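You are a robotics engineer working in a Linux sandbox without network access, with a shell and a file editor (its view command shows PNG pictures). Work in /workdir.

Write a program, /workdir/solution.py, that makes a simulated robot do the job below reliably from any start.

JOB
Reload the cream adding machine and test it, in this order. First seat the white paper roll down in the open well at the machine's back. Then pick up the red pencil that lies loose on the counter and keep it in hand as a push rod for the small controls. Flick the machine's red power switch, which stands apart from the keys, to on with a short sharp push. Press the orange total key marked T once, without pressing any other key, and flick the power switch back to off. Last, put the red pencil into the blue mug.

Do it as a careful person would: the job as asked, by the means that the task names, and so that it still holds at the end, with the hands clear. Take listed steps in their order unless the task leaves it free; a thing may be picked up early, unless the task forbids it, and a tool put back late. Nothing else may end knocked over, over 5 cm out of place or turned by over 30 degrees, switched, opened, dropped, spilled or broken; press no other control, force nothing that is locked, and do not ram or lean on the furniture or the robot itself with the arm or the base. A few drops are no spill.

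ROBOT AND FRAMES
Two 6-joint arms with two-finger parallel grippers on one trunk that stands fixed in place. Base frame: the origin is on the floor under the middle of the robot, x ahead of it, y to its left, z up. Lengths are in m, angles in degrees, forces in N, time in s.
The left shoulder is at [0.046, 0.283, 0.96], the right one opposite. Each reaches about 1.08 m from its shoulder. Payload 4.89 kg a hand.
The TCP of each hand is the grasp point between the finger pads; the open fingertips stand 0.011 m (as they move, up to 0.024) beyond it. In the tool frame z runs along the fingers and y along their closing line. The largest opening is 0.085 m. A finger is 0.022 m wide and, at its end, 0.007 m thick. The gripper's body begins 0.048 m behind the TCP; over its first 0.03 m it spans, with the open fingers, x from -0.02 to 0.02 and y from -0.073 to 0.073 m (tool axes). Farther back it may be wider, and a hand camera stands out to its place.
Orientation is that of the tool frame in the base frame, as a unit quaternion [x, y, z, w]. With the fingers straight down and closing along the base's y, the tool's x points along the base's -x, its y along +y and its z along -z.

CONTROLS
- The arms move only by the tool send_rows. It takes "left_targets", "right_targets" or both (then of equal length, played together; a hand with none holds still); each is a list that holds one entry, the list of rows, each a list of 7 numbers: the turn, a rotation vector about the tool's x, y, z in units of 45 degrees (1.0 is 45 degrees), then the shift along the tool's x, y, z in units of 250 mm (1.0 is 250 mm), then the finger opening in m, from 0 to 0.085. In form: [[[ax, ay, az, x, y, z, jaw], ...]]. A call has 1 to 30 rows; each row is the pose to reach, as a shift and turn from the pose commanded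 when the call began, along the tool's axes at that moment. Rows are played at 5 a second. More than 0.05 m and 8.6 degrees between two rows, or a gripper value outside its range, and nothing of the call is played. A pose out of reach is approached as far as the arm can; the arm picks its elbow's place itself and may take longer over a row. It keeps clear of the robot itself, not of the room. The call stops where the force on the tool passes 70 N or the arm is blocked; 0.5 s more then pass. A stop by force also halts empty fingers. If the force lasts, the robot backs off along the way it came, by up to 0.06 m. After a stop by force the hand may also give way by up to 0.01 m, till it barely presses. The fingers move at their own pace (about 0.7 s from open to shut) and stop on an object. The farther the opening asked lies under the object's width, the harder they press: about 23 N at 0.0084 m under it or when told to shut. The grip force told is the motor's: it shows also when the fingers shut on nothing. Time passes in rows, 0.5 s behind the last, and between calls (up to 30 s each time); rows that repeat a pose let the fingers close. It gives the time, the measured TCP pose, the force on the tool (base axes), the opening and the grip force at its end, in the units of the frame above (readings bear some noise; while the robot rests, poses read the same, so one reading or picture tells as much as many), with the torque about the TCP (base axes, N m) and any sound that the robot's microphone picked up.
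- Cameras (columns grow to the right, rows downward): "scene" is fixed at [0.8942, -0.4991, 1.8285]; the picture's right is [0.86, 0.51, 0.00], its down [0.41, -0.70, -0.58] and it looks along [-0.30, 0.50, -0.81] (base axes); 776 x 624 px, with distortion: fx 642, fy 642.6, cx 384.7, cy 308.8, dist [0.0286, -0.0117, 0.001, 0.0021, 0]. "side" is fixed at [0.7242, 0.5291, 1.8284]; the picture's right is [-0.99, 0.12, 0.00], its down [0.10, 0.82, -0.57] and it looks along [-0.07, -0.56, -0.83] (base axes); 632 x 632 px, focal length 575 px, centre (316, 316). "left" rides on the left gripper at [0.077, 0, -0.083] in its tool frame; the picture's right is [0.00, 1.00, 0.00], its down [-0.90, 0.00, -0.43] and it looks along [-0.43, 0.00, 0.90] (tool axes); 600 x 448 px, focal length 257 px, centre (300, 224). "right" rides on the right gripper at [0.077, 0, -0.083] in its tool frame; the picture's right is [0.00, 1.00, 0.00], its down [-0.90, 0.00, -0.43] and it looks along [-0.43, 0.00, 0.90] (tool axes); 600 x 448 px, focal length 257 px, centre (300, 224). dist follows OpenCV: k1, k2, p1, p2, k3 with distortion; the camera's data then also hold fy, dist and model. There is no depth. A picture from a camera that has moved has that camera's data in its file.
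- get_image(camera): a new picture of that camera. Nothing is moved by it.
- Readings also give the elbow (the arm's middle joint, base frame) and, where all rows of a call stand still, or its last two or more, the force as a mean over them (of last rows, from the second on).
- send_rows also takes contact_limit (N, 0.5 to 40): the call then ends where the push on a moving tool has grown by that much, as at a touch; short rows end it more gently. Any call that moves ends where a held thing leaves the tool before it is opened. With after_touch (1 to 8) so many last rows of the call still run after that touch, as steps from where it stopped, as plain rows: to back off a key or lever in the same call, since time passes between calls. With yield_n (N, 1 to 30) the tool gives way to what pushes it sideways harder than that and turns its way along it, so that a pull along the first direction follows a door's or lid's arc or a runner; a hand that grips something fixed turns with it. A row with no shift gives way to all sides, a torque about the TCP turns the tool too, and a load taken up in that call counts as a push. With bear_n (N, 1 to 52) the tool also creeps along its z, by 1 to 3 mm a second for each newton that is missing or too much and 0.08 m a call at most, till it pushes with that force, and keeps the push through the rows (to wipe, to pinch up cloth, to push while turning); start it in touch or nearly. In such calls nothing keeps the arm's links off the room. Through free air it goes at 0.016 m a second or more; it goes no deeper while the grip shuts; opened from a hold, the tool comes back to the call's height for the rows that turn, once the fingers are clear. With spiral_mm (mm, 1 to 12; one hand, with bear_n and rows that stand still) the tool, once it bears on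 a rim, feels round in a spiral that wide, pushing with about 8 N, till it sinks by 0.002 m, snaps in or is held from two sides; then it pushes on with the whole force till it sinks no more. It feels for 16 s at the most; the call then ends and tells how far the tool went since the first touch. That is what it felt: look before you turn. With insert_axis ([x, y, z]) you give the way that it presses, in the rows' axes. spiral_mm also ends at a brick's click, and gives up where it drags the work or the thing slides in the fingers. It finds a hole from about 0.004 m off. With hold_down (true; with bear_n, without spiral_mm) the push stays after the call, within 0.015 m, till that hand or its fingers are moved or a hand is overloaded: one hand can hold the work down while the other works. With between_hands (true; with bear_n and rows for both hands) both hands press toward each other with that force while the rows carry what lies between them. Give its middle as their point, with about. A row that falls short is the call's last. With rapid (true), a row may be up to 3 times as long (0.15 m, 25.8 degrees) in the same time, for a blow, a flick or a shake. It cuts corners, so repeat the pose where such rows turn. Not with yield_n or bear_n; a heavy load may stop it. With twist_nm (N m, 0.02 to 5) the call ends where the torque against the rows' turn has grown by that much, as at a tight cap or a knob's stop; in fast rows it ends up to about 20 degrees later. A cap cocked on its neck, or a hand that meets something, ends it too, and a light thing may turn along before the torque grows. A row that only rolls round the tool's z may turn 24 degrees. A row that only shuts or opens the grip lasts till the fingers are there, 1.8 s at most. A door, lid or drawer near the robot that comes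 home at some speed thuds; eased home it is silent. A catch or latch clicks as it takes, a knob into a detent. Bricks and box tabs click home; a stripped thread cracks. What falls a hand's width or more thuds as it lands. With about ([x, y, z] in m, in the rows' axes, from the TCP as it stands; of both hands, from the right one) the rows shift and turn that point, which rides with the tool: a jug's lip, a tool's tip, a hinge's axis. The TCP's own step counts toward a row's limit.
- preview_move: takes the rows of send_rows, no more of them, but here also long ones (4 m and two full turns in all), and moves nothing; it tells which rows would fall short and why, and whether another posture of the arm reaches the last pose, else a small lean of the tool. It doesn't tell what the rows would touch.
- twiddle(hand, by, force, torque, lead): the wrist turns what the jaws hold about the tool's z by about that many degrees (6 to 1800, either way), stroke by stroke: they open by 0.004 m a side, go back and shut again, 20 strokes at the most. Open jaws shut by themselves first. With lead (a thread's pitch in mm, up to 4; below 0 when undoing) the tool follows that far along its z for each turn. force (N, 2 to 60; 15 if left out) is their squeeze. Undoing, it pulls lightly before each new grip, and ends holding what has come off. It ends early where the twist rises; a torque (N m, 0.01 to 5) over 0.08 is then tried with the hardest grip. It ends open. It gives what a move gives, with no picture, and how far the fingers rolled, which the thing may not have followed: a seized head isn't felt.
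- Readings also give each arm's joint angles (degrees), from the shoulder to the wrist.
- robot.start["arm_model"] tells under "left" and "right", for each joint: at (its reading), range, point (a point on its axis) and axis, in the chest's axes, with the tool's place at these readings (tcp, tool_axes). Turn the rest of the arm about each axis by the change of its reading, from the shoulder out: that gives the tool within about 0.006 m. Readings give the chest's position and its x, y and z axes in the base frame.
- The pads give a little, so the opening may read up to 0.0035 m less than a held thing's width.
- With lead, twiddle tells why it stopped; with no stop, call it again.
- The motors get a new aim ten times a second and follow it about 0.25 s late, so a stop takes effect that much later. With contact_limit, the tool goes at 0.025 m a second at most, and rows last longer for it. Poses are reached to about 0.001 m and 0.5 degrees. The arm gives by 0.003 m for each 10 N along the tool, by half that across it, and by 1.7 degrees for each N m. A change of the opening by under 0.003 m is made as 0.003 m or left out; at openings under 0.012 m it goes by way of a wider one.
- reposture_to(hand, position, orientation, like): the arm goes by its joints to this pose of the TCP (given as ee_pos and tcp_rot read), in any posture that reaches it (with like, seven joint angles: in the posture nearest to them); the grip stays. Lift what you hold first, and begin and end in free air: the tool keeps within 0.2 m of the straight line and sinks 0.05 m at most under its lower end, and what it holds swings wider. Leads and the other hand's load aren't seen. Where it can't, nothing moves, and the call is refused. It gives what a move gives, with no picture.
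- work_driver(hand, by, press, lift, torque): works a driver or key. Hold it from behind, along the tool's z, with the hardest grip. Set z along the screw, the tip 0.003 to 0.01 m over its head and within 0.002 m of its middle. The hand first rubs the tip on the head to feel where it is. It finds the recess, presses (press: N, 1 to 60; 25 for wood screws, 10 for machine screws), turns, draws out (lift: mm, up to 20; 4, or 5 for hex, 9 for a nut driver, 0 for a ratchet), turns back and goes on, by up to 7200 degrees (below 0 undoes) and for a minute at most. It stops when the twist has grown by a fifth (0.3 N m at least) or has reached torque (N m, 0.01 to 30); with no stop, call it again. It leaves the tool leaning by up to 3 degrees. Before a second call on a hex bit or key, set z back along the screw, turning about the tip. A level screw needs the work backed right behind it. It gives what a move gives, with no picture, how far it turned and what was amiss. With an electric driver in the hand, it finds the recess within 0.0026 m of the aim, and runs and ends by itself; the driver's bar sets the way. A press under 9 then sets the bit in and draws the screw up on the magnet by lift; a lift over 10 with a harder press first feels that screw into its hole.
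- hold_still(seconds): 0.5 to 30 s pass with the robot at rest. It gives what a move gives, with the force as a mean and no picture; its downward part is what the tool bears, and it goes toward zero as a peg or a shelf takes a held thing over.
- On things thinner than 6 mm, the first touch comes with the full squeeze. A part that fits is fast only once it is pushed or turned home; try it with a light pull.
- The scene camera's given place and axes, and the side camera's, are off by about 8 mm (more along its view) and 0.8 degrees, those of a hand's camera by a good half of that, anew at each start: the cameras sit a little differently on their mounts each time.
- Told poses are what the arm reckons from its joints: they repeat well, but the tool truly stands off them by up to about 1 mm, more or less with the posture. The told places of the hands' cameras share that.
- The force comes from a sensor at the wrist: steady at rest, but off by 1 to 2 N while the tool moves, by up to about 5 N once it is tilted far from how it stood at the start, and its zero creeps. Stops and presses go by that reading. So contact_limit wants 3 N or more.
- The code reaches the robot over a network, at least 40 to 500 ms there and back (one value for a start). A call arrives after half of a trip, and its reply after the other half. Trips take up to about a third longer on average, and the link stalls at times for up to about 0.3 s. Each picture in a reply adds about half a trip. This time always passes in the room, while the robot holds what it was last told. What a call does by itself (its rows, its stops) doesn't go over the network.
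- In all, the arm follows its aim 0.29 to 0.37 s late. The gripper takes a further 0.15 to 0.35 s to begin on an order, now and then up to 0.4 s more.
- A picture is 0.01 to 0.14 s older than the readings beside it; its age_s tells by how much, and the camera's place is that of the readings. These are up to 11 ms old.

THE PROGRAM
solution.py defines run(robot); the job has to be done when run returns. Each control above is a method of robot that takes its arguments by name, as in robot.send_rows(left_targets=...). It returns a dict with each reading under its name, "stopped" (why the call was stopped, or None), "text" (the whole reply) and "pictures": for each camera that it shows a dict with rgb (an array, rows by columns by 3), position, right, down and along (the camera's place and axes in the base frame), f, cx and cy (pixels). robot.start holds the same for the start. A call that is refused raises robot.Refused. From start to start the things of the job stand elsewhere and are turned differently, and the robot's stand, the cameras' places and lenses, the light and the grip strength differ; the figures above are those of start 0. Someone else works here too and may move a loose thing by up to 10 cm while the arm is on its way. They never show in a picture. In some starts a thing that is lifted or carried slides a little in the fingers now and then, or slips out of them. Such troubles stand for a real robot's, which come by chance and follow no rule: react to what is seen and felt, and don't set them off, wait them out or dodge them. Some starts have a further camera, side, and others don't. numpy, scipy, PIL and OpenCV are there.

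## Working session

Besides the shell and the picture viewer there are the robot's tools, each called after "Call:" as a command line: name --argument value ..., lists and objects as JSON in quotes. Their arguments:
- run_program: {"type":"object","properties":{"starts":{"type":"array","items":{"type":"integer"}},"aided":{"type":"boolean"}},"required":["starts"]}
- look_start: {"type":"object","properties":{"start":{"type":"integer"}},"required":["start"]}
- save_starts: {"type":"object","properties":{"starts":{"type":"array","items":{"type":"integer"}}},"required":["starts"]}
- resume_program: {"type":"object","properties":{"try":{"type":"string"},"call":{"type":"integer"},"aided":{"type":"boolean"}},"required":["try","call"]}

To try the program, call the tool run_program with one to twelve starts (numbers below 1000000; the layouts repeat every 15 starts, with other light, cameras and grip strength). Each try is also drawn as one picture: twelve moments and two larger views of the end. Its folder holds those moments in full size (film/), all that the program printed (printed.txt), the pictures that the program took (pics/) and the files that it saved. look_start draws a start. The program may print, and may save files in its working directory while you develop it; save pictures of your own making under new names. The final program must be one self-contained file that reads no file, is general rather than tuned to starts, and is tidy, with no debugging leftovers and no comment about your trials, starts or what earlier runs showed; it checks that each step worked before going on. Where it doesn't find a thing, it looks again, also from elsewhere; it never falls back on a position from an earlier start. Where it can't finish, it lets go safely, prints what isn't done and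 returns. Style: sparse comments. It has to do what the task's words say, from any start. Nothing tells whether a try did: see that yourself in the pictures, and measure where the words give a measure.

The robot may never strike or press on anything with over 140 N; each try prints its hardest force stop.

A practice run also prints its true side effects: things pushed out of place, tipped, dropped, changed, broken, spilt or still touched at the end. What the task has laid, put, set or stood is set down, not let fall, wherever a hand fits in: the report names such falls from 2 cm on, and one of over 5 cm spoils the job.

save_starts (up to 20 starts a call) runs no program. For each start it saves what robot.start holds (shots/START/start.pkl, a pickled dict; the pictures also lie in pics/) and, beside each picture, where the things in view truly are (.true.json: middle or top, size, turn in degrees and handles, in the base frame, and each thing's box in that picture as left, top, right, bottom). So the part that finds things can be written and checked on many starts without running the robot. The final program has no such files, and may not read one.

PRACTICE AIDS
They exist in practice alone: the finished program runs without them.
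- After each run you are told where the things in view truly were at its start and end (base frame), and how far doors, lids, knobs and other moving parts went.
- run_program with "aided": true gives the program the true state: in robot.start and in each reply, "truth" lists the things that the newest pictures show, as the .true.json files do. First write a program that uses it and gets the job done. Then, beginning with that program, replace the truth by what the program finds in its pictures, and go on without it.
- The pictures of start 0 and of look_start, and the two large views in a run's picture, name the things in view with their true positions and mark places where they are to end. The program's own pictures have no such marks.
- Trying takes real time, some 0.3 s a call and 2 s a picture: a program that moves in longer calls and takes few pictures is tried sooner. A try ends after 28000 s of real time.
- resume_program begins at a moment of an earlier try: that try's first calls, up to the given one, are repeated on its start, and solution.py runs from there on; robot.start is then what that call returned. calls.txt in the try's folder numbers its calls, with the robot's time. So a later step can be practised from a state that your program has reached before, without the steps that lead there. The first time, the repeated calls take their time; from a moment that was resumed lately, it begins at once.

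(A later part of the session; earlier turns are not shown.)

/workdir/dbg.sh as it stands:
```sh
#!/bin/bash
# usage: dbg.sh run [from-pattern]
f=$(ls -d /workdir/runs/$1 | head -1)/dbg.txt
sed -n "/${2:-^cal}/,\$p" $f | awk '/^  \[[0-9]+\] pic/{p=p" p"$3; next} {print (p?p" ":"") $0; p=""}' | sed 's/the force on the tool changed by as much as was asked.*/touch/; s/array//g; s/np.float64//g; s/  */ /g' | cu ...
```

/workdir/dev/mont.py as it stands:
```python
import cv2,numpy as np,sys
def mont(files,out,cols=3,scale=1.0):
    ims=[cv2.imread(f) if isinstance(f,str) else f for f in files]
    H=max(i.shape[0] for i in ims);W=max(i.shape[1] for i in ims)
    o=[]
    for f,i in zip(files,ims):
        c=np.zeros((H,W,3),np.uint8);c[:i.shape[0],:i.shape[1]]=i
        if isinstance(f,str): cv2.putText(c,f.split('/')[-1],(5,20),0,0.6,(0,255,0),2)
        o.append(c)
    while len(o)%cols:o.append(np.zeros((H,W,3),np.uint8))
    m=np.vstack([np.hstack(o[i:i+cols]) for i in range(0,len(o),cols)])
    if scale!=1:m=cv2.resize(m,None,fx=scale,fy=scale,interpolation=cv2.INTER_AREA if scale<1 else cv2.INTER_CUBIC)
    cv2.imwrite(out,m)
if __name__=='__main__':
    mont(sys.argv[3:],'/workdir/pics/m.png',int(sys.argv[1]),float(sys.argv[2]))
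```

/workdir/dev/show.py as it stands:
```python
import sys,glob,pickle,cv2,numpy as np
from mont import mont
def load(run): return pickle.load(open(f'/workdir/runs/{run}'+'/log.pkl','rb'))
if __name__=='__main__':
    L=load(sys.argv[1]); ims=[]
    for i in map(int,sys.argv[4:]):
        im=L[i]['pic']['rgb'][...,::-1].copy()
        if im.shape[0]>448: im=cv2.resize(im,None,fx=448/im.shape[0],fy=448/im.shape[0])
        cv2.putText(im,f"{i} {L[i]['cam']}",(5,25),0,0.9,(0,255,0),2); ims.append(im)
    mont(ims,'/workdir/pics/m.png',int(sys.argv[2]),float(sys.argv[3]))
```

Call:
run_program --starts '[14,12,11,3,9,4]' --aided true

```text
start 14: the program ran to its end; ended at 389 s after 194 calls; force stops 1, the hardest at 82 N; side effects: none; picture: runs/022_start14/film.png
truly, at the start (base frame, m): paper roll middle [0.738, 0.359, 0.909], turned -9.0 degrees; adding machine roll well top [1.008, 0.12, 0.896], turned -90.0 degrees; pencil middle [0.877, -0.052, 0.883], turned -174.0 degrees; adding machine switch middle [0.87, 0.064, 0.921], slid to 0.0 (shut 0.0, open 0.012); adding machine total key middle [0.792, 0.096, 0.917], slid to -0.0 (shut 0.0, open 0.003); mug middle [0.705, -0.26, 0.927], turned 133.0 degrees
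truly, at the end (base frame, m): paper roll middle [0.738, 0.359, 0.909], turned -9.0 degrees; adding machine roll well top [1.008, 0.12, 0.896], turned -90.0 degrees; pencil middle [0.921, -0.069, 0.883], turned -174.0 degrees; adding machine switch middle [0.87, 0.064, 0.921], slid to 0.0 (shut 0.0, open 0.012); adding machine total key middle [0.792, 0.096, 0.917], slid to -0.0 (shut 0.0, open 0.003); mug middle [0.705, -0.26, 0.927], turned 133.0 degrees; luggage tag pouch middle [0.73, -0.41, 0.88], turned -90.0 degrees; recipe card middle [0.715, -0.59, 0.88], turned -90.0 degrees
truly, parts that move: adding machine switch slides from 0 (shut) to 12 (open) mm: 0 at the start, 0 to 0 on the way, 0 at the end; adding machine total key slides from 0 (shut) to 3 (open) mm: -0 at the start, -0 to -0 on the way, -0 at the end; adding machine three key slides from 0 (shut) to 3 (open) mm: -0 at the start, -0 to -0 on the way, -0 at the end; adding machine two key slides from 0 (shut) to 3 (open) mm: -0 at the start, -0 to -0 on the way, -0 at the end; adding machine six key slides from 0 (shut) to 3 (open) mm: -0 at the start, -0 to -0 on the way, -0 at the end; adding machine five key slides from 0 (shut) to 3 (open) mm: -0 at the start, -0 to -0 on the way, -0 at the end; adding machine zero key slides from 0 (shut) to 3 (open) mm: -0 at the start, -0 to -0 on the way, -0 at the end; adding machine plus key slides from 0 (shut) to 3 (open) mm: -0 at the start, -0 to -0 on the way, -0 at the end
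setup True [([0.922, -0.068, 0.883], -174.0)]
Trying again: the right hand was stopped: stopped in row 4 (right hand): the force on the tool passed its limit at 82 N (the readings are from after the stop); the commanded pose is now the measured one.
Trying again: the right hand fell short of [ 0.87 -0.07  0.96].
Trying again: the right hand fell short of [ 0.48 -0.42  1.24].
FAILED the right hand fell short of [ 0.87 -0.07  0.96]
The right hand isn't put away: the right hand fell short of [ 0.48 -0.42  1.24]

start 12: the program ran to its end; ended at 221 s after 121 calls; force stops 0; side effects: none; picture: runs/022_start12/film.png
truly, at the start (base frame, m): paper roll middle [0.747, 0.335, 0.909], turned 12.0 degrees; adding machine roll well top [1.008, 0.12, 0.896], turned -90.0 degrees; pencil middle [0.842, -0.067, 0.883], turned 6.0 degrees; adding machine switch middle [0.87, 0.064, 0.921], slid to 0.0 (shut 0.0, open 0.012); adding machine total key middle [0.792, 0.096, 0.917], slid to -0.0 (shut 0.0, open 0.003); mug middle [0.698, -0.162, 0.927], turned 0.0 degrees; blank card middle [0.735, 0.32, 0.88], turned -90.0 degrees; adding machine zero key middle [0.792, 0.154, 0.917], slid to -0.0 (shut 0.0, open 0.003); adding machine one key middle [0.818, 0.18, 0.917], slid to -0.0 (shut 0.0, open 0.003)
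truly, at the end (base frame, m): paper roll middle [0.747, 0.335, 0.909], turned 12.0 degrees; adding machine roll well top [1.008, 0.12, 0.896], turned -90.0 degrees; pencil middle [0.699, -0.154, 0.961], turned -146.0 degrees; adding machine switch middle [0.87, 0.064, 0.921], slid to 0.0 (shut 0.0, open 0.012); adding machine total key middle [0.792, 0.096, 0.917], slid to -0.0 (shut 0.0, open 0.003); mug middle [0.698, -0.163, 0.927], turned 0.0 degrees; luggage tag pouch middle [0.73, -0.41, 0.88], turned -90.0 degrees; blank card middle [0.735, 0.32, 0.88], turned -90.0 degrees; recipe card middle [0.715, -0.59, 0.88], turned -90.0 degrees; typewriter l key middle [0.792, 0.538, 0.926], slid to -0.0 (shut 0.0, open 0.005); typewriter m key middle [0.767, 0.577, 0.913], slid to -0.0 (shut 0.0, open 0.005)
truly, parts that move: adding machine switch slides from 0 (shut) to 12 (open) mm: 0 at the start, 0 to 0 on the way, 0 at the end; adding machine total key slides from 0 (shut) to 3 (open) mm: -0 at the start, -0 to -0 on the way, -0 at the end; adding machine zero key slides from 0 (shut) to 3 (open) mm: -0 at the start, -0 to -0 on the way, -0 at the end; adding machine one key slides from 0 (shut) to 3 (open) mm: -0 at the start, -0 to -0 on the way, -0 at the end; adding machine three key slides from 0 (shut) to 3 (open) mm: -0 at the start, -0 to -0 on the way, -0 at the end; adding machine six key slides from 0 (shut) to 3 (open) mm: -0 at the start, -0 to -0 on the way, -0 at the end; adding machine two key slides from 0 (shut) to 3 (open) mm: -0 at the start, -0 to -0 on the way, -0 at the end; adding machine plus key slides from 0 (shut) to 3 (open) mm: -0 at the start, -0 to -0 on the way, -0 at the end
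setup True [([0.902, -0.075, 0.883], 6.0)]
held

start 11: the program ran to its end; ended at 276 s after 138 calls; force stops 0; side effects: none; picture: runs/022_start11/film.png
truly, at the start (base frame, m): paper roll middle [0.75, 0.35, 0.909], turned 0.0 degrees; adding machine roll well top [1.008, 0.12, 0.896], turned -90.0 degrees; pencil middle [0.826, -0.014, 0.883], turned -7.0 degrees; adding machine switch middle [0.87, 0.064, 0.921], slid to 0.0 (shut 0.0, open 0.012); adding machine total key middle [0.792, 0.096, 0.917], slid to -0.0 (shut 0.0, open 0.003); mug middle [0.698, -0.291, 0.927], turned 91.0 degrees
truly, at the end (base frame, m): paper roll middle [0.75, 0.35, 0.909], turned 0.0 degrees; adding machine roll well top [1.008, 0.12, 0.896], turned -90.0 degrees; pencil middle [0.716, -0.3, 0.961], turned 37.0 degrees; adding machine switch middle [0.87, 0.064, 0.921], slid to 0.0 (shut 0.0, open 0.012); adding machine total key middle [0.792, 0.096, 0.917], slid to -0.0 (shut 0.0, open 0.003); mug middle [0.698, -0.291, 0.927], turned 91.0 degrees; luggage tag pouch middle [0.73, -0.41, 0.88], turned -90.0 degrees
truly, parts that move: adding machine switch slides from 0 (shut) to 12 (open) mm: 0 at the start, 0 to 0 on the way, 0 at the end; adding machine total key slides from 0 (shut) to 3 (open) mm: -0 at the start, -0 to -0 on the way, -0 at the end; adding machine three key slides from 0 (shut) to 3 (open) mm: -0 at the start, -0 to -0 on the way, -0 at the end; adding machine two key slides from 0 (shut) to 3 (open) mm: -0 at the start, -0 to -0 on the way, -0 at the end; adding machine six key slides from 0 (shut) to 3 (open) mm: -0 at the start, -0 to -0 on the way, -0 at the end; adding machine five key slides from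 0 (shut) to 3 (open) mm: -0 at the start, -0 to -0 on the way, -0 at the end; adding machine plus key slides from 0 (shut) to 3 (open) mm: -0 at the start, -0 to -0 on the way, -0 at the end; adding machine zero key slides from 0 (shut) to 3 (open) mm: -0 at the start, -0 to -0 on the way, -0 at the end
setup True [([0.889, 0.006, 0.883], -7.0)]
held

start 3: the program ran to its end; ended at 290 s after 166 calls; force stops 0; side effects: none; picture: runs/022_start3/film.png
truly, at the start (base frame, m): paper roll middle [0.75, 0.35, 0.909], turned 0.0 degrees; adding machine roll well top [1.008, 0.12, 0.896], turned -90.0 degrees; pencil middle [0.78, -0.053, 0.883], turned 3.0 degrees; adding machine switch middle [0.87, 0.064, 0.921], slid to 0.0 (shut 0.0, open 0.012); adding machine total key middle [0.792, 0.096, 0.917], slid to -0.0 (shut 0.0, open 0.003); mug middle [0.7, -0.214, 0.927], turned 84.0 degrees; blank card middle [0.735, 0.32, 0.88], turned -90.0 degrees; adding machine zero key middle [0.792, 0.154, 0.917], slid to -0.0 (shut 0.0, open 0.003); adding machine one key middle [0.818, 0.18, 0.917], slid to -0.0 (shut 0.0, open 0.003); adding machine two key middle [0.818, 0.154, 0.917], slid to -0.0 (shut 0.0, open 0.003); adding machine three key middle [0.818, 0.128, 0.917], slid to -0.0 (shut 0.0, open 0.003); adding machine plus key middle [0.818, 0.096, 0.917], slid to -0.0 (shut 0.0, open 0.003); adding machine four key middle [0.844, 0.18, 0.917], slid to -0.0 (shut 0.0, open 0.003); adding machine five key middle [0.844, 0.154, 0.917], slid to -0.0 (shut 0.0, open 0.003); adding machine six key middle [0.844, 0.128, 0.917], slid to -0.0 (shut 0.0, open 0.003); adding machine minus key middle [0.844, 0.096, 0.917], slid to -0.0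 (shut 0.0, open 0.003)
truly, at the end (base frame, m): paper roll middle [0.75, 0.35, 0.909], turned 0.0 degrees; adding machine roll well top [1.008, 0.12, 0.896], turned -90.0 degrees; pencil middle [0.716, -0.222, 0.96], turned -145.0 degrees; adding machine switch middle [0.87, 0.064, 0.921], slid to 0.0 (shut 0.0, open 0.012); adding machine total key middle [0.792, 0.096, 0.917], slid to -0.0 (shut 0.0, open 0.003); mug middle [0.7, -0.214, 0.927], turned 84.0 degrees; blank card middle [0.735, 0.32, 0.88], turned -90.0 degrees; typewriter l key middle [0.792, 0.538, 0.926], slid to -0.0 (shut 0.0, open 0.005); typewriter m key middle [0.767, 0.577, 0.913], slid to -0.0 (shut 0.0, open 0.005); typewriter p key middle [0.817, 0.522, 0.939], slid to -0.0 (shut 0.0, open 0.005); typewriter k key middle [0.792, 0.561, 0.926], slid to -0.0 (shut 0.0, open 0.005); typewriter space bar middle [0.736, 0.63, 0.905], slid to -0.0 (shut 0.0, open 0.005); typewriter n key middle [0.767, 0.6, 0.913], slid to -0.0 (shut 0.0, open 0.005); typewriter o key middle [0.817, 0.546, 0.939], slid to -0.0 (shut 0.0, open 0.005); typewriter j key middle [0.792, 0.585, 0.926], slid to -0.0 (shut 0.0, open 0.005); typewriter i key middle [0.817, 0.569, 0.939], slid to -0.0 (shut 0.0, open 0.005)
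truly, parts that move: adding machine switch slides from 0 (shut) to 12 (open) mm: 0 at the start, 0 to 0 on the way, 0 at the end; adding machine total key slides from 0 (shut) to 3 (open) mm: -0 at the start, -0 to -0 on the way, -0 at the end; adding machine zero key slides from 0 (shut) to 3 (open) mm: -0 at the start, -0 to -0 on the way, -0 at the end; adding machine one key slides from 0 (shut) to 3 (open) mm: -0 at the start, -0 to -0 on the way, -0 at the end; adding machine two key slides from 0 (shut) to 3 (open) mm: -0 at the start, -0 to -0 on the way, -0 at the end; adding machine three key slides from 0 (shut) to 3 (open) mm: -0 at the start, -0 to -0 on the way, -0 at the end; adding machine plus key slides from 0 (shut) to 3 (open) mm: -0 at the start, -0 to -0 on the way, -0 at the end; adding machine four key slides from 0 (shut) to 3 (open) mm: -0 at the start, -0 to -0 on the way, -0 at the end
setup True [([0.741, -0.121, 0.883], 3.0)]
held

start 9: the program ran to its end; ended at 191 s after 103 calls; force stops 0; side effects: none; picture: runs/022_start9/film.png
truly, at the start (base frame, m): paper roll middle [0.743, 0.408, 0.909], turned 168.0 degrees; adding machine roll well top [1.008, 0.12, 0.896], turned -90.0 degrees; pencil middle [0.736, 0.022, 0.883], turned -83.0 degrees; adding machine switch middle [0.87, 0.064, 0.921], slid to 0.0 (shut 0.0, open 0.012); adding machine total key middle [0.792, 0.096, 0.917], slid to -0.0 (shut 0.0, open 0.003); mug middle [0.7, -0.291, 0.927], turned -132.0 degrees
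truly, at the end (base frame, m): paper roll middle [0.743, 0.408, 0.909], turned 168.0 degrees; adding machine roll well top [1.008, 0.12, 0.896], turned -90.0 degrees; pencil middle [0.731, -0.269, 0.961], turned 34.0 degrees; adding machine switch middle [0.87, 0.064, 0.921], slid to 0.0 (shut 0.0, open 0.012); adding machine total key middle [0.792, 0.096, 0.917], slid to -0.0 (shut 0.0, open 0.003); mug middle [0.7, -0.291, 0.927], turned -132.0 degrees
truly, parts that move: adding machine switch slides from 0 (shut) to 12 (open) mm: 0 at the start, 0 to 0 on the way, 0 at the end; adding machine total key slides from 0 (shut) to 3 (open) mm: -0 at the start, -0 to -0 on the way, -0 at the end; adding machine three key slides from 0 (shut) to 3 (open) mm: -0 at the start, -0 to -0 on the way, -0 at the end; adding machine six key slides from 0 (shut) to 3 (open) mm: -0 at the start, -0 to -0 on the way, -0 at the end; adding machine two key slides from 0 (shut) to 3 (open) mm: -0 at the start, -0 to -0 on the way, -0 at the end; adding machine five key slides from 0 (shut) to 3 (open) mm: -0 at the start, -0 to -0 on the way, -0 at the end; adding machine zero key slides from 0 (shut) to 3 (open) mm: -0 at the start, -0 to -0 on the way, -0 at the end; adding machine plus key slides from 0 (shut) to 3 (open) mm: -0 at the start, -0 to -0 on the way, -0 at the end
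setup True [([0.744, 0.094, 0.883], -83.0)]
held

start 4: the program ran to its end; ended at 203 s after 112 calls; force stops 0; side effects: none; picture: runs/022_start4/film.png
truly, at the start (base frame, m): paper roll middle [0.75, 0.35, 0.909], turned 0.0 degrees; adding machine roll well top [1.008, 0.12, 0.896], turned -90.0 degrees; pencil middle [0.801, -0.007, 0.883], turned -14.0 degrees; adding machine switch middle [0.87, 0.064, 0.921], slid to 0.0 (shut 0.0, open 0.012); adding machine total key middle [0.792, 0.096, 0.917], slid to -0.0 (shut 0.0, open 0.003); mug middle [0.695, -0.126, 0.927], turned -96.0 degrees; luggage tag pouch middle [0.73, -0.41, 0.88], turned -90.0 degrees
truly, at the end (base frame, m): paper roll middle [0.75, 0.35, 0.909], turned 0.0 degrees; adding machine roll well top [1.008, 0.12, 0.896], turned -90.0 degrees; pencil middle [0.719, -0.095, 0.96], turned -130.0 degrees; adding machine switch middle [0.87, 0.064, 0.921], slid to 0.0 (shut 0.0, open 0.012); adding machine total key middle [0.792, 0.096, 0.917], slid to -0.0 (shut 0.0, open 0.003); mug middle [0.699, -0.126, 0.927], turned -110.0 degrees; luggage tag pouch middle [0.73, -0.41, 0.88], turned -90.0 degrees; recipe card middle [0.715, -0.59, 0.88], turned -90.0 degrees
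truly, parts that move: adding machine switch slides from 0 (shut) to 12 (open) mm: 0 at the start, 0 to 0 on the way, 0 at the end; adding machine total key slides from 0 (shut) to 3 (open) mm: -0 at the start, -0 to -0 on the way, -0 at the end; adding machine six key slides from 0 (shut) to 3 (open) mm: -0 at the start, -0 to -0 on the way, -0 at the end; adding machine five key slides from 0 (shut) to 3 (open) mm: -0 at the start, -0 to -0 on the way, -0 at the end; adding machine three key slides from 0 (shut) to 3 (open) mm: -0 at the start, -0 to -0 on the way, -0 at the end; adding machine nine key slides from 0 (shut) to 3 (open) mm: -0 at the start, -0 to -0 on the way, -0 at the end; adding machine two key slides from 0 (shut) to 3 (open) mm: -0 at the start, -0 to -0 on the way, -0 at the end; adding machine minus key slides from 0 (shut) to 3 (open) mm: -0 at the start, -0 to -0 on the way, -0 at the end
setup True [([0.738, -0.053, 0.883], -14.0)]
held
```

```bash
cd /workdir; ./dbg.sh 022_start14 "^cal" 220 | grep -v '^pencil\|] pencil\|p[0-9]* pencil' | head -50; for s in 12 11 3 9 4; do echo == $s; ./dbg.sh 022_start$s "^cal" 170 | grep 'drag\|grasp\|stopped\|offset\|touch' | grep -v 'row [0-9]* (.*): touch'| head -14; done
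```

```text
cal [ 0.791 0.0961 0.9219 -0.0022] [ 0.7191 2.411 -0.5486 -0.1643 2.935 4.3925] [-0.1083 5.2262 -1.5922 0.7132 4.4516 1.4711] [0.6 0.3 0.3 0.6 0.4 0.3 0.3 0.5]
drag 3.0 right [ 0.867 -0.0497 0.912 ] [ 0.4151 -0.0963 -0.9047] [-0.0472 0.9908 -0.1271] [ 0.07 -0.03 0. ]
 [45 t=89.9] stopped in row 10 (right hand): touch
settle [0.7 1.4 2.7] 0.1146
 p13 == switch on
 p14 p15 spot mug 0.84 [ 0.715 -0.2841 0.9769]
grasp 6.5 right 1 [ 0.8731 -0.0727 0.9059] [ 0. 0. -1.] 7
drag 0.6 right [ 0.9164 -0.0682 0.9147] [ 0.2068 0.0217 -0.9781] [ 0.1042 -0.9946 0. ] [-0.0869 0.0233 0. ]
grasp 6.5 right 1 [ 0.8727 -0.0729 0.9059] [ 0. 0. -1.] 7
drag 0.6 right [ 0.9158 -0.0684 0.9147] [ 0.2068 0.0217 -0.9781] [ 0.1042 -0.9946 0. ] [-0.0869 0.0233 0. ]
grasp 6.5 right 1 [ 0.8727 -0.073 0.9059] [ 0. 0. -1.] 7
drag 0.6 right [ 0.9161 -0.0684 0.9147] [ 0.2068 0.0218 -0.9781] [ 0.1047 -0.9945 0. ] [-0.0869 0.0233 0. ]
grasp 6.5 right 1 [ 0.8729 -0.0731 0.9059] [ 0. 0. -1.] 7
 [83 t=173.9] stopped in row 4 (right hand): the force on the tool passed its limit at 82 N (the readings are from after the []
 p26 p27 spot mug 0.85 [ 0.715 -0.2841 0.9769]
grasp 6.5 right 1 [ 0.8727 -0.0728 0.9059] [ 0. 0. -1.] 7
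drag 0.6 right [ 0.9161 -0.0683 0.9147] [ 0.2068 0.0217 -0.9781] [ 0.1043 -0.9946 0. ] [-0.0869 0.0233 0. ]
grasp 6.5 right 1 [ 0.8724 -0.0728 0.9059] [ 0. 0. -1.] 7
drag 0.6 right [ 0.916 -0.0682 0.9147] [ 0.2068 0.0216 -0.9781] [ 0.1041 -0.9946 0. ] [-0.0869 0.0233 0. ]
grasp 6.5 right 1 [ 0.8725 -0.073 0.9059] [ 0. 0. -1.] 7
drag 0.6 right [ 0.9161 -0.0684 0.9147] [ 0.2068 0.0217 -0.9781] [ 0.1042 -0.9946 0. ] [-0.0869 0.0233 0. ]
grasp 6.5 right 1 [ 0.8722 -0.0731 0.9059] [ 0. 0. -1.] 7
 p38 offset [ 0.02 -0.191 0. ]
 [121 t=250.7] stopped in row 5 (right hand): touch
grasp 8.3 right 0 [ 0.9428 -0.0658 0.9079] [ 0.3402 0.0355 -0.9397] 6
 p41 offset [-0.002 0.019 0. ]
 [132 t=272.1] stopped in row 11 (right hand): touch
grasp 8.5 right 1 [ 0.8966 -0.0704 0.9068] [ 0.104 0.0109 -0.9945] 9
 p44 offset [ 0.0402 -0.3838 0. ]
 [141 t=288.6] stopped in row 5 (right hand): touch
grasp 9.5 right 1 [ 0.8724 -0.0732 0.9059] [ 0. 0. -1.] 7
settle [ 1.0445 -6.1723 16.8642] 1.9316
settle [ 3.9 0.7 -16.6] 2.0011
 p47 p48 spot mug 0.86 [ 0.715 -0.2841 0.9769]
grasp 9.5 right 1 [ 0.8721 -0.0729 0.9059] [ 0. 0. -1.] 7
drag 0.6 right [ 0.9157 -0.0684 0.9147] [ 0.2068 0.0217 -0.9781] [ 0.1043 -0.9945 0. ] [-0.0869 0.0233 0. ]
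grasp 6.5 right 1 [ 0.872 -0.0735 0.9059] [ 0. 0. -1.] 7
drag 0.6 right [ 0.9155 -0.0689 0.9147] [ 0.2068 0.0217 -0.9781] [ 0.1042 -0.9946 0. ] [-0.0869 0.0233 0. ]
grasp 6.5 right 1 [ 0.8721 -0.0731 0.9059] [ 0. 0. -1.] 7
drag 0.6 right [ 0.9155 -0.0686 0.9147] [ 0.2068 0.0217 -0.9781] [ 0.1045 -0.9945 0. ] [-0.0869 0.0233 0. ]
grasp 6.5 right 1 [ 0.8721 -0.0731 0.9059] [ 0. 0. -1.] 7
settle [ 1.1462 -5.8732 16.5642] 2.293
settle [ 5.7 -1.9 -17.2] 2.4386
time {'send_rows': 643, 'get_image': 50} cpu 51
== 12
drag 1.4 right [ 0.8367 -0.0642 0.9118] [ 0.2193 -0.1169 -0.9686] [ 0.0747 -0.9879 0.1361] [ 0.07 -0.01 0. ]
grasp 3.6 right 0 [ 0.851 -0.0815 0.9037] [ 0. 0. -1.] 3
 p23 offset [-0.02 0.1828 -0. ]
 p24 offset [ 0.0463 -0.423 0. ]
touch True [-0.0045 0.3755 0.3395]
== 11
drag 0.6 left [ 0.821 -0.0134 0.912 ] [ 0.2064 -0.0253 -0.9781] [-0.1219 -0.9925 0. ] [0.07 0.022 0. ]
grasp 12.9 left 1 [0.9074 0.0034 0.9068] [ 0.347 0.0293 -0.9374] 12
drag 0.6 left [0.8856 0.0071 0.9126] [ 0.2065 -0.0244 -0.9781] [-0.9714 0.1147 -0.2079] [-0.0779 -0.045 0. ]
grasp 0.5 left 0 [ 0.7824 -0.03 0.9039] [ 0. -0. -1.] 0
 p26 offset [-0.139 -1.1919 0. ]
 p27 offset [-0.0217 -0.1858 0. ]
touch True [ 0.6274 -0.5156 -0.6879]
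== 3
drag 0.0 left [ 0.78 -0.053 0.9107] [-0. -0. -1.] [ 0.0523 -0.9986 -0. ] [-0.05 -0.085 0. ]
grasp 3.1 left 0 [ 0.7318 -0.1218 0.9054] [-0.1044 -0.0054 -0.9945] 0
 p20 offset [ 0.0582 -1.1256 0. ]
 p21 offset [-0.0071 0.1371 -0. ]
touch True [ 0.5623 -0.3469 -0.3711]
grasp 3.4 left 1 [ 0.7629 -0.1263 0.9054] [ 0.1044 0.0052 -0.9945] 3
 p26 offset [ 0.0369 -0.7351 -0. ]
 p27 offset [-0.0142 0.2834 0. ]
touch True [0.4946 0.3396 7.3289]
grasp 4.5 right 0 [ 0.7332 -0.1276 0.906 ] [-0.2076 -0.0104 -0.9781] 0
 p32 offset [ 0.0364 -0.7244 0. ]
 p33 offset [-0.0008 0.0168 -0. ]
touch True [-0.4105 0.3491 -0.612 ]
== 9
drag 0.0 left [0.736 0.022 0.9107] [-0. 0. -1.] [ 0.1219 -0.9925 -0. ] [0.008 0.085 0. ]
grasp 1.3 left 0 [0.7369 0.1467 0.9055] [ 0. -0. -1.] 0
 p20 offset [ 0.2897 0.0315 -0. ]
 p21 offset [-0.079 -0.0086 0. ]
touch True [ 0.3973 0.4181 -2.2685]
== 4
drag 1.8 left [ 0.8018 -0.0038 0.9105] [-0.0337 -0.135 -0.9903] [-0.2396 -0.9609 0.1392] [-0.07 -0.05 0. ]
grasp 0.8 left 1 [ 0.7858 -0.0646 0.9046] [-0. 0. -1.] 0
 p23 offset [-0.0958 -0.3766 0. ]
 p24 offset [-0.0513 -0.2018 0. ]
touch True [-0.1767 0.2608 -0.5977]
```

View /workdir/runs/022_start14/film.png

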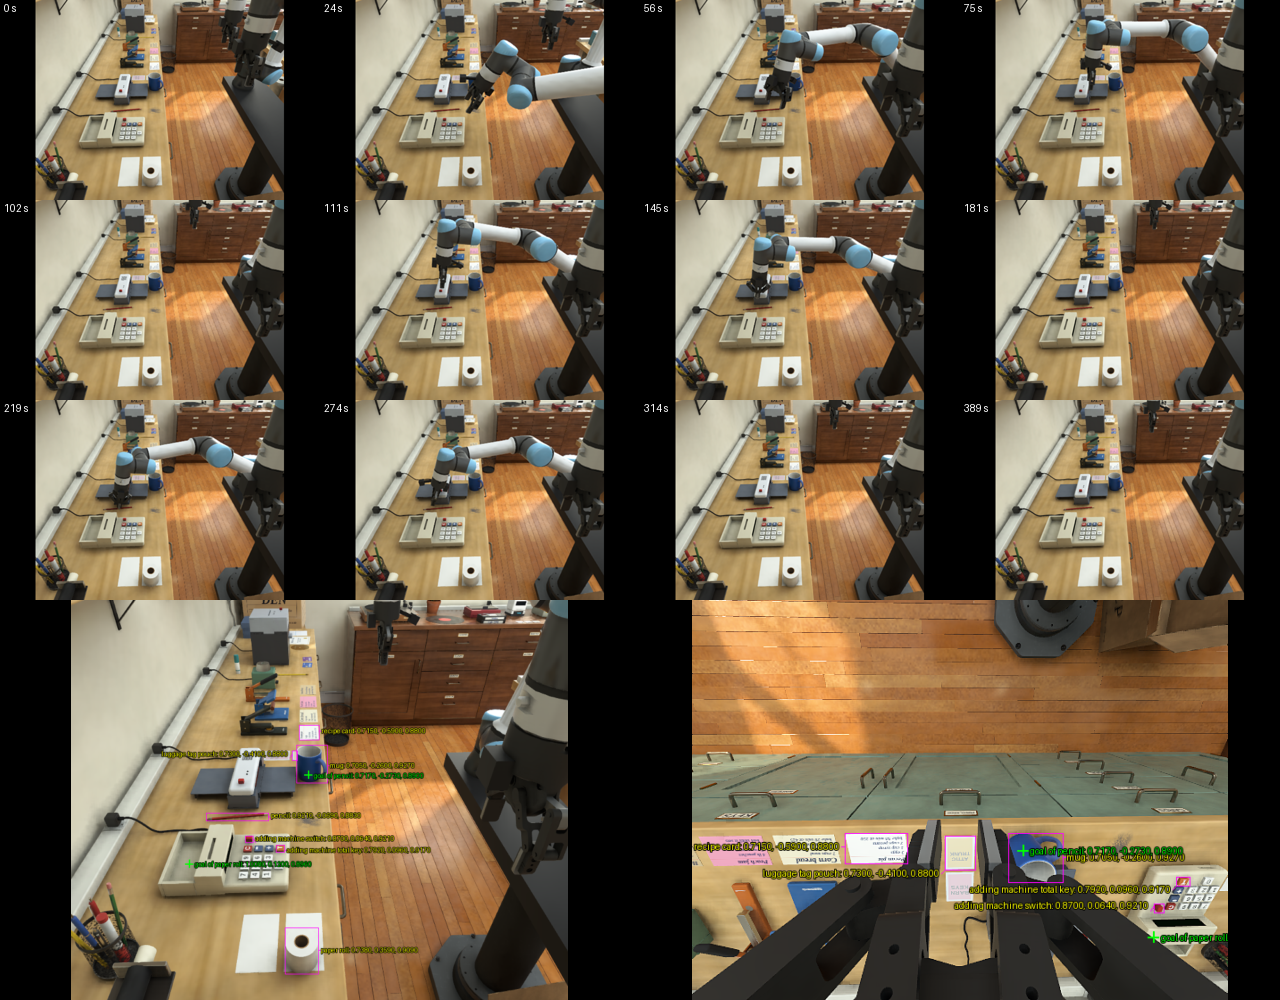

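```bash
cd /workdir; ./dbg.sh 022_start3 "== switch on" 200 | grep -v 'pencil' | head -24; python3 - <<'E'
import pickle
for run in ('022_start4','022_start3'):
    L=pickle.load(open(f'/workdir/runs/{run}/log.pkl','rb')); last=None
    for i,l in enumerate(L):
        t=[(x['name'],x['centre'],x['yaw']) for x in l['s'].get('truth',[]) if x['name'] in('mug','pencil')]
        if t!=last and i<34 and len(t)>1: print(run,i,l['cam'],t); last=t
E
cd dev; python3 show.py 022_start3 3 0.9 20 21 22 26 27 33
```

```text
== switch on
 p14 p15 spot mug 0.84 [ 0.6972 -0.2241 0.9755]
grasp 3.1 left 0 [ 0.7318 -0.1218 0.9054] [-0.1044 -0.0054 -0.9945] 0
 p20 offset [ 0.0582 -1.1256 0. ]
 p21 offset [-0.0071 0.1371 -0. ]
 [69 t=123.3] stopped in row 12 (left hand): touch
touch True [ 0.5623 -0.3469 -0.3711]
settle [ 0.5 0.5 -5.5573] 0.589
settle [ 0.4 -1.7 3.2] 0.4288
grasp 3.4 left 1 [ 0.7629 -0.1263 0.9054] [ 0.1044 0.0052 -0.9945] 3
 p26 offset [ 0.0369 -0.7351 -0. ]
 p27 offset [-0.0142 0.2834 0. ]
 [94 t=167.9] stopped in row 4 (left hand): touch
touch True [0.4946 0.3396 7.3289]
grasp 4.5 right 0 [ 0.7332 -0.1276 0.906 ] [-0.2076 -0.0104 -0.9781] 0
 p32 offset [ 0.0364 -0.7244 0. ]
 p33 offset [-0.0008 0.0168 -0. ]
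 [115 t=204.9] stopped in row 11 (right hand): touch
touch True [-0.4105 0.3491 -0.612 ]
 p34 p35 held right 78.2 23.2 12.6 0.008
 p36 p37 held left 30.3 11.1 -10.5 0.0068
 p38 mug 0.74 [ 0.7002 -0.2346 0.9755]
 p39 p40 held right 50.0 10.2 9.2 0.0068
 p41 mug 0.69 [ 0.6994 -0.2339 0.9755]
022_start4 0 left [('pencil', [0.801, -0.007, 0.883], -14.0), ('mug', [0.695, -0.126, 0.927], -96.0)]
022_start4 13 scene [('pencil', [0.738, -0.053, 0.883], -14.0), ('mug', [0.695, -0.126, 0.927], -96.0)]
022_start4 25 right [('pencil', [0.802, -0.023, 1.031], 45.0), ('mug', [0.699, -0.126, 0.927], -110.0)]
022_start4 27 left [('pencil', [0.721, -0.081, 1.082], -131.0), ('mug', [0.699, -0.126, 0.927], -110.0)]
022_start4 30 left [('pencil', [0.73, -0.085, 1.08], -129.0), ('mug', [0.699, -0.126, 0.927], -110.0)]
022_start4 33 left [('pencil', [0.719, -0.095, 0.96], -130.0), ('mug', [0.699, -0.126, 0.927], -110.0)]
022_start3 0 left [('pencil', [0.78, -0.053, 0.883], 3.0), ('mug', [0.7, -0.214, 0.927], 84.0)]
022_start3 13 scene [('pencil', [0.741, -0.121, 0.883], 3.0), ('mug', [0.7, -0.214, 0.927], 84.0)]
022_start3 22 right [('pencil', [0.741, -0.128, 0.883], 3.0), ('mug', [0.7, -0.214, 0.927], 84.0)]
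```

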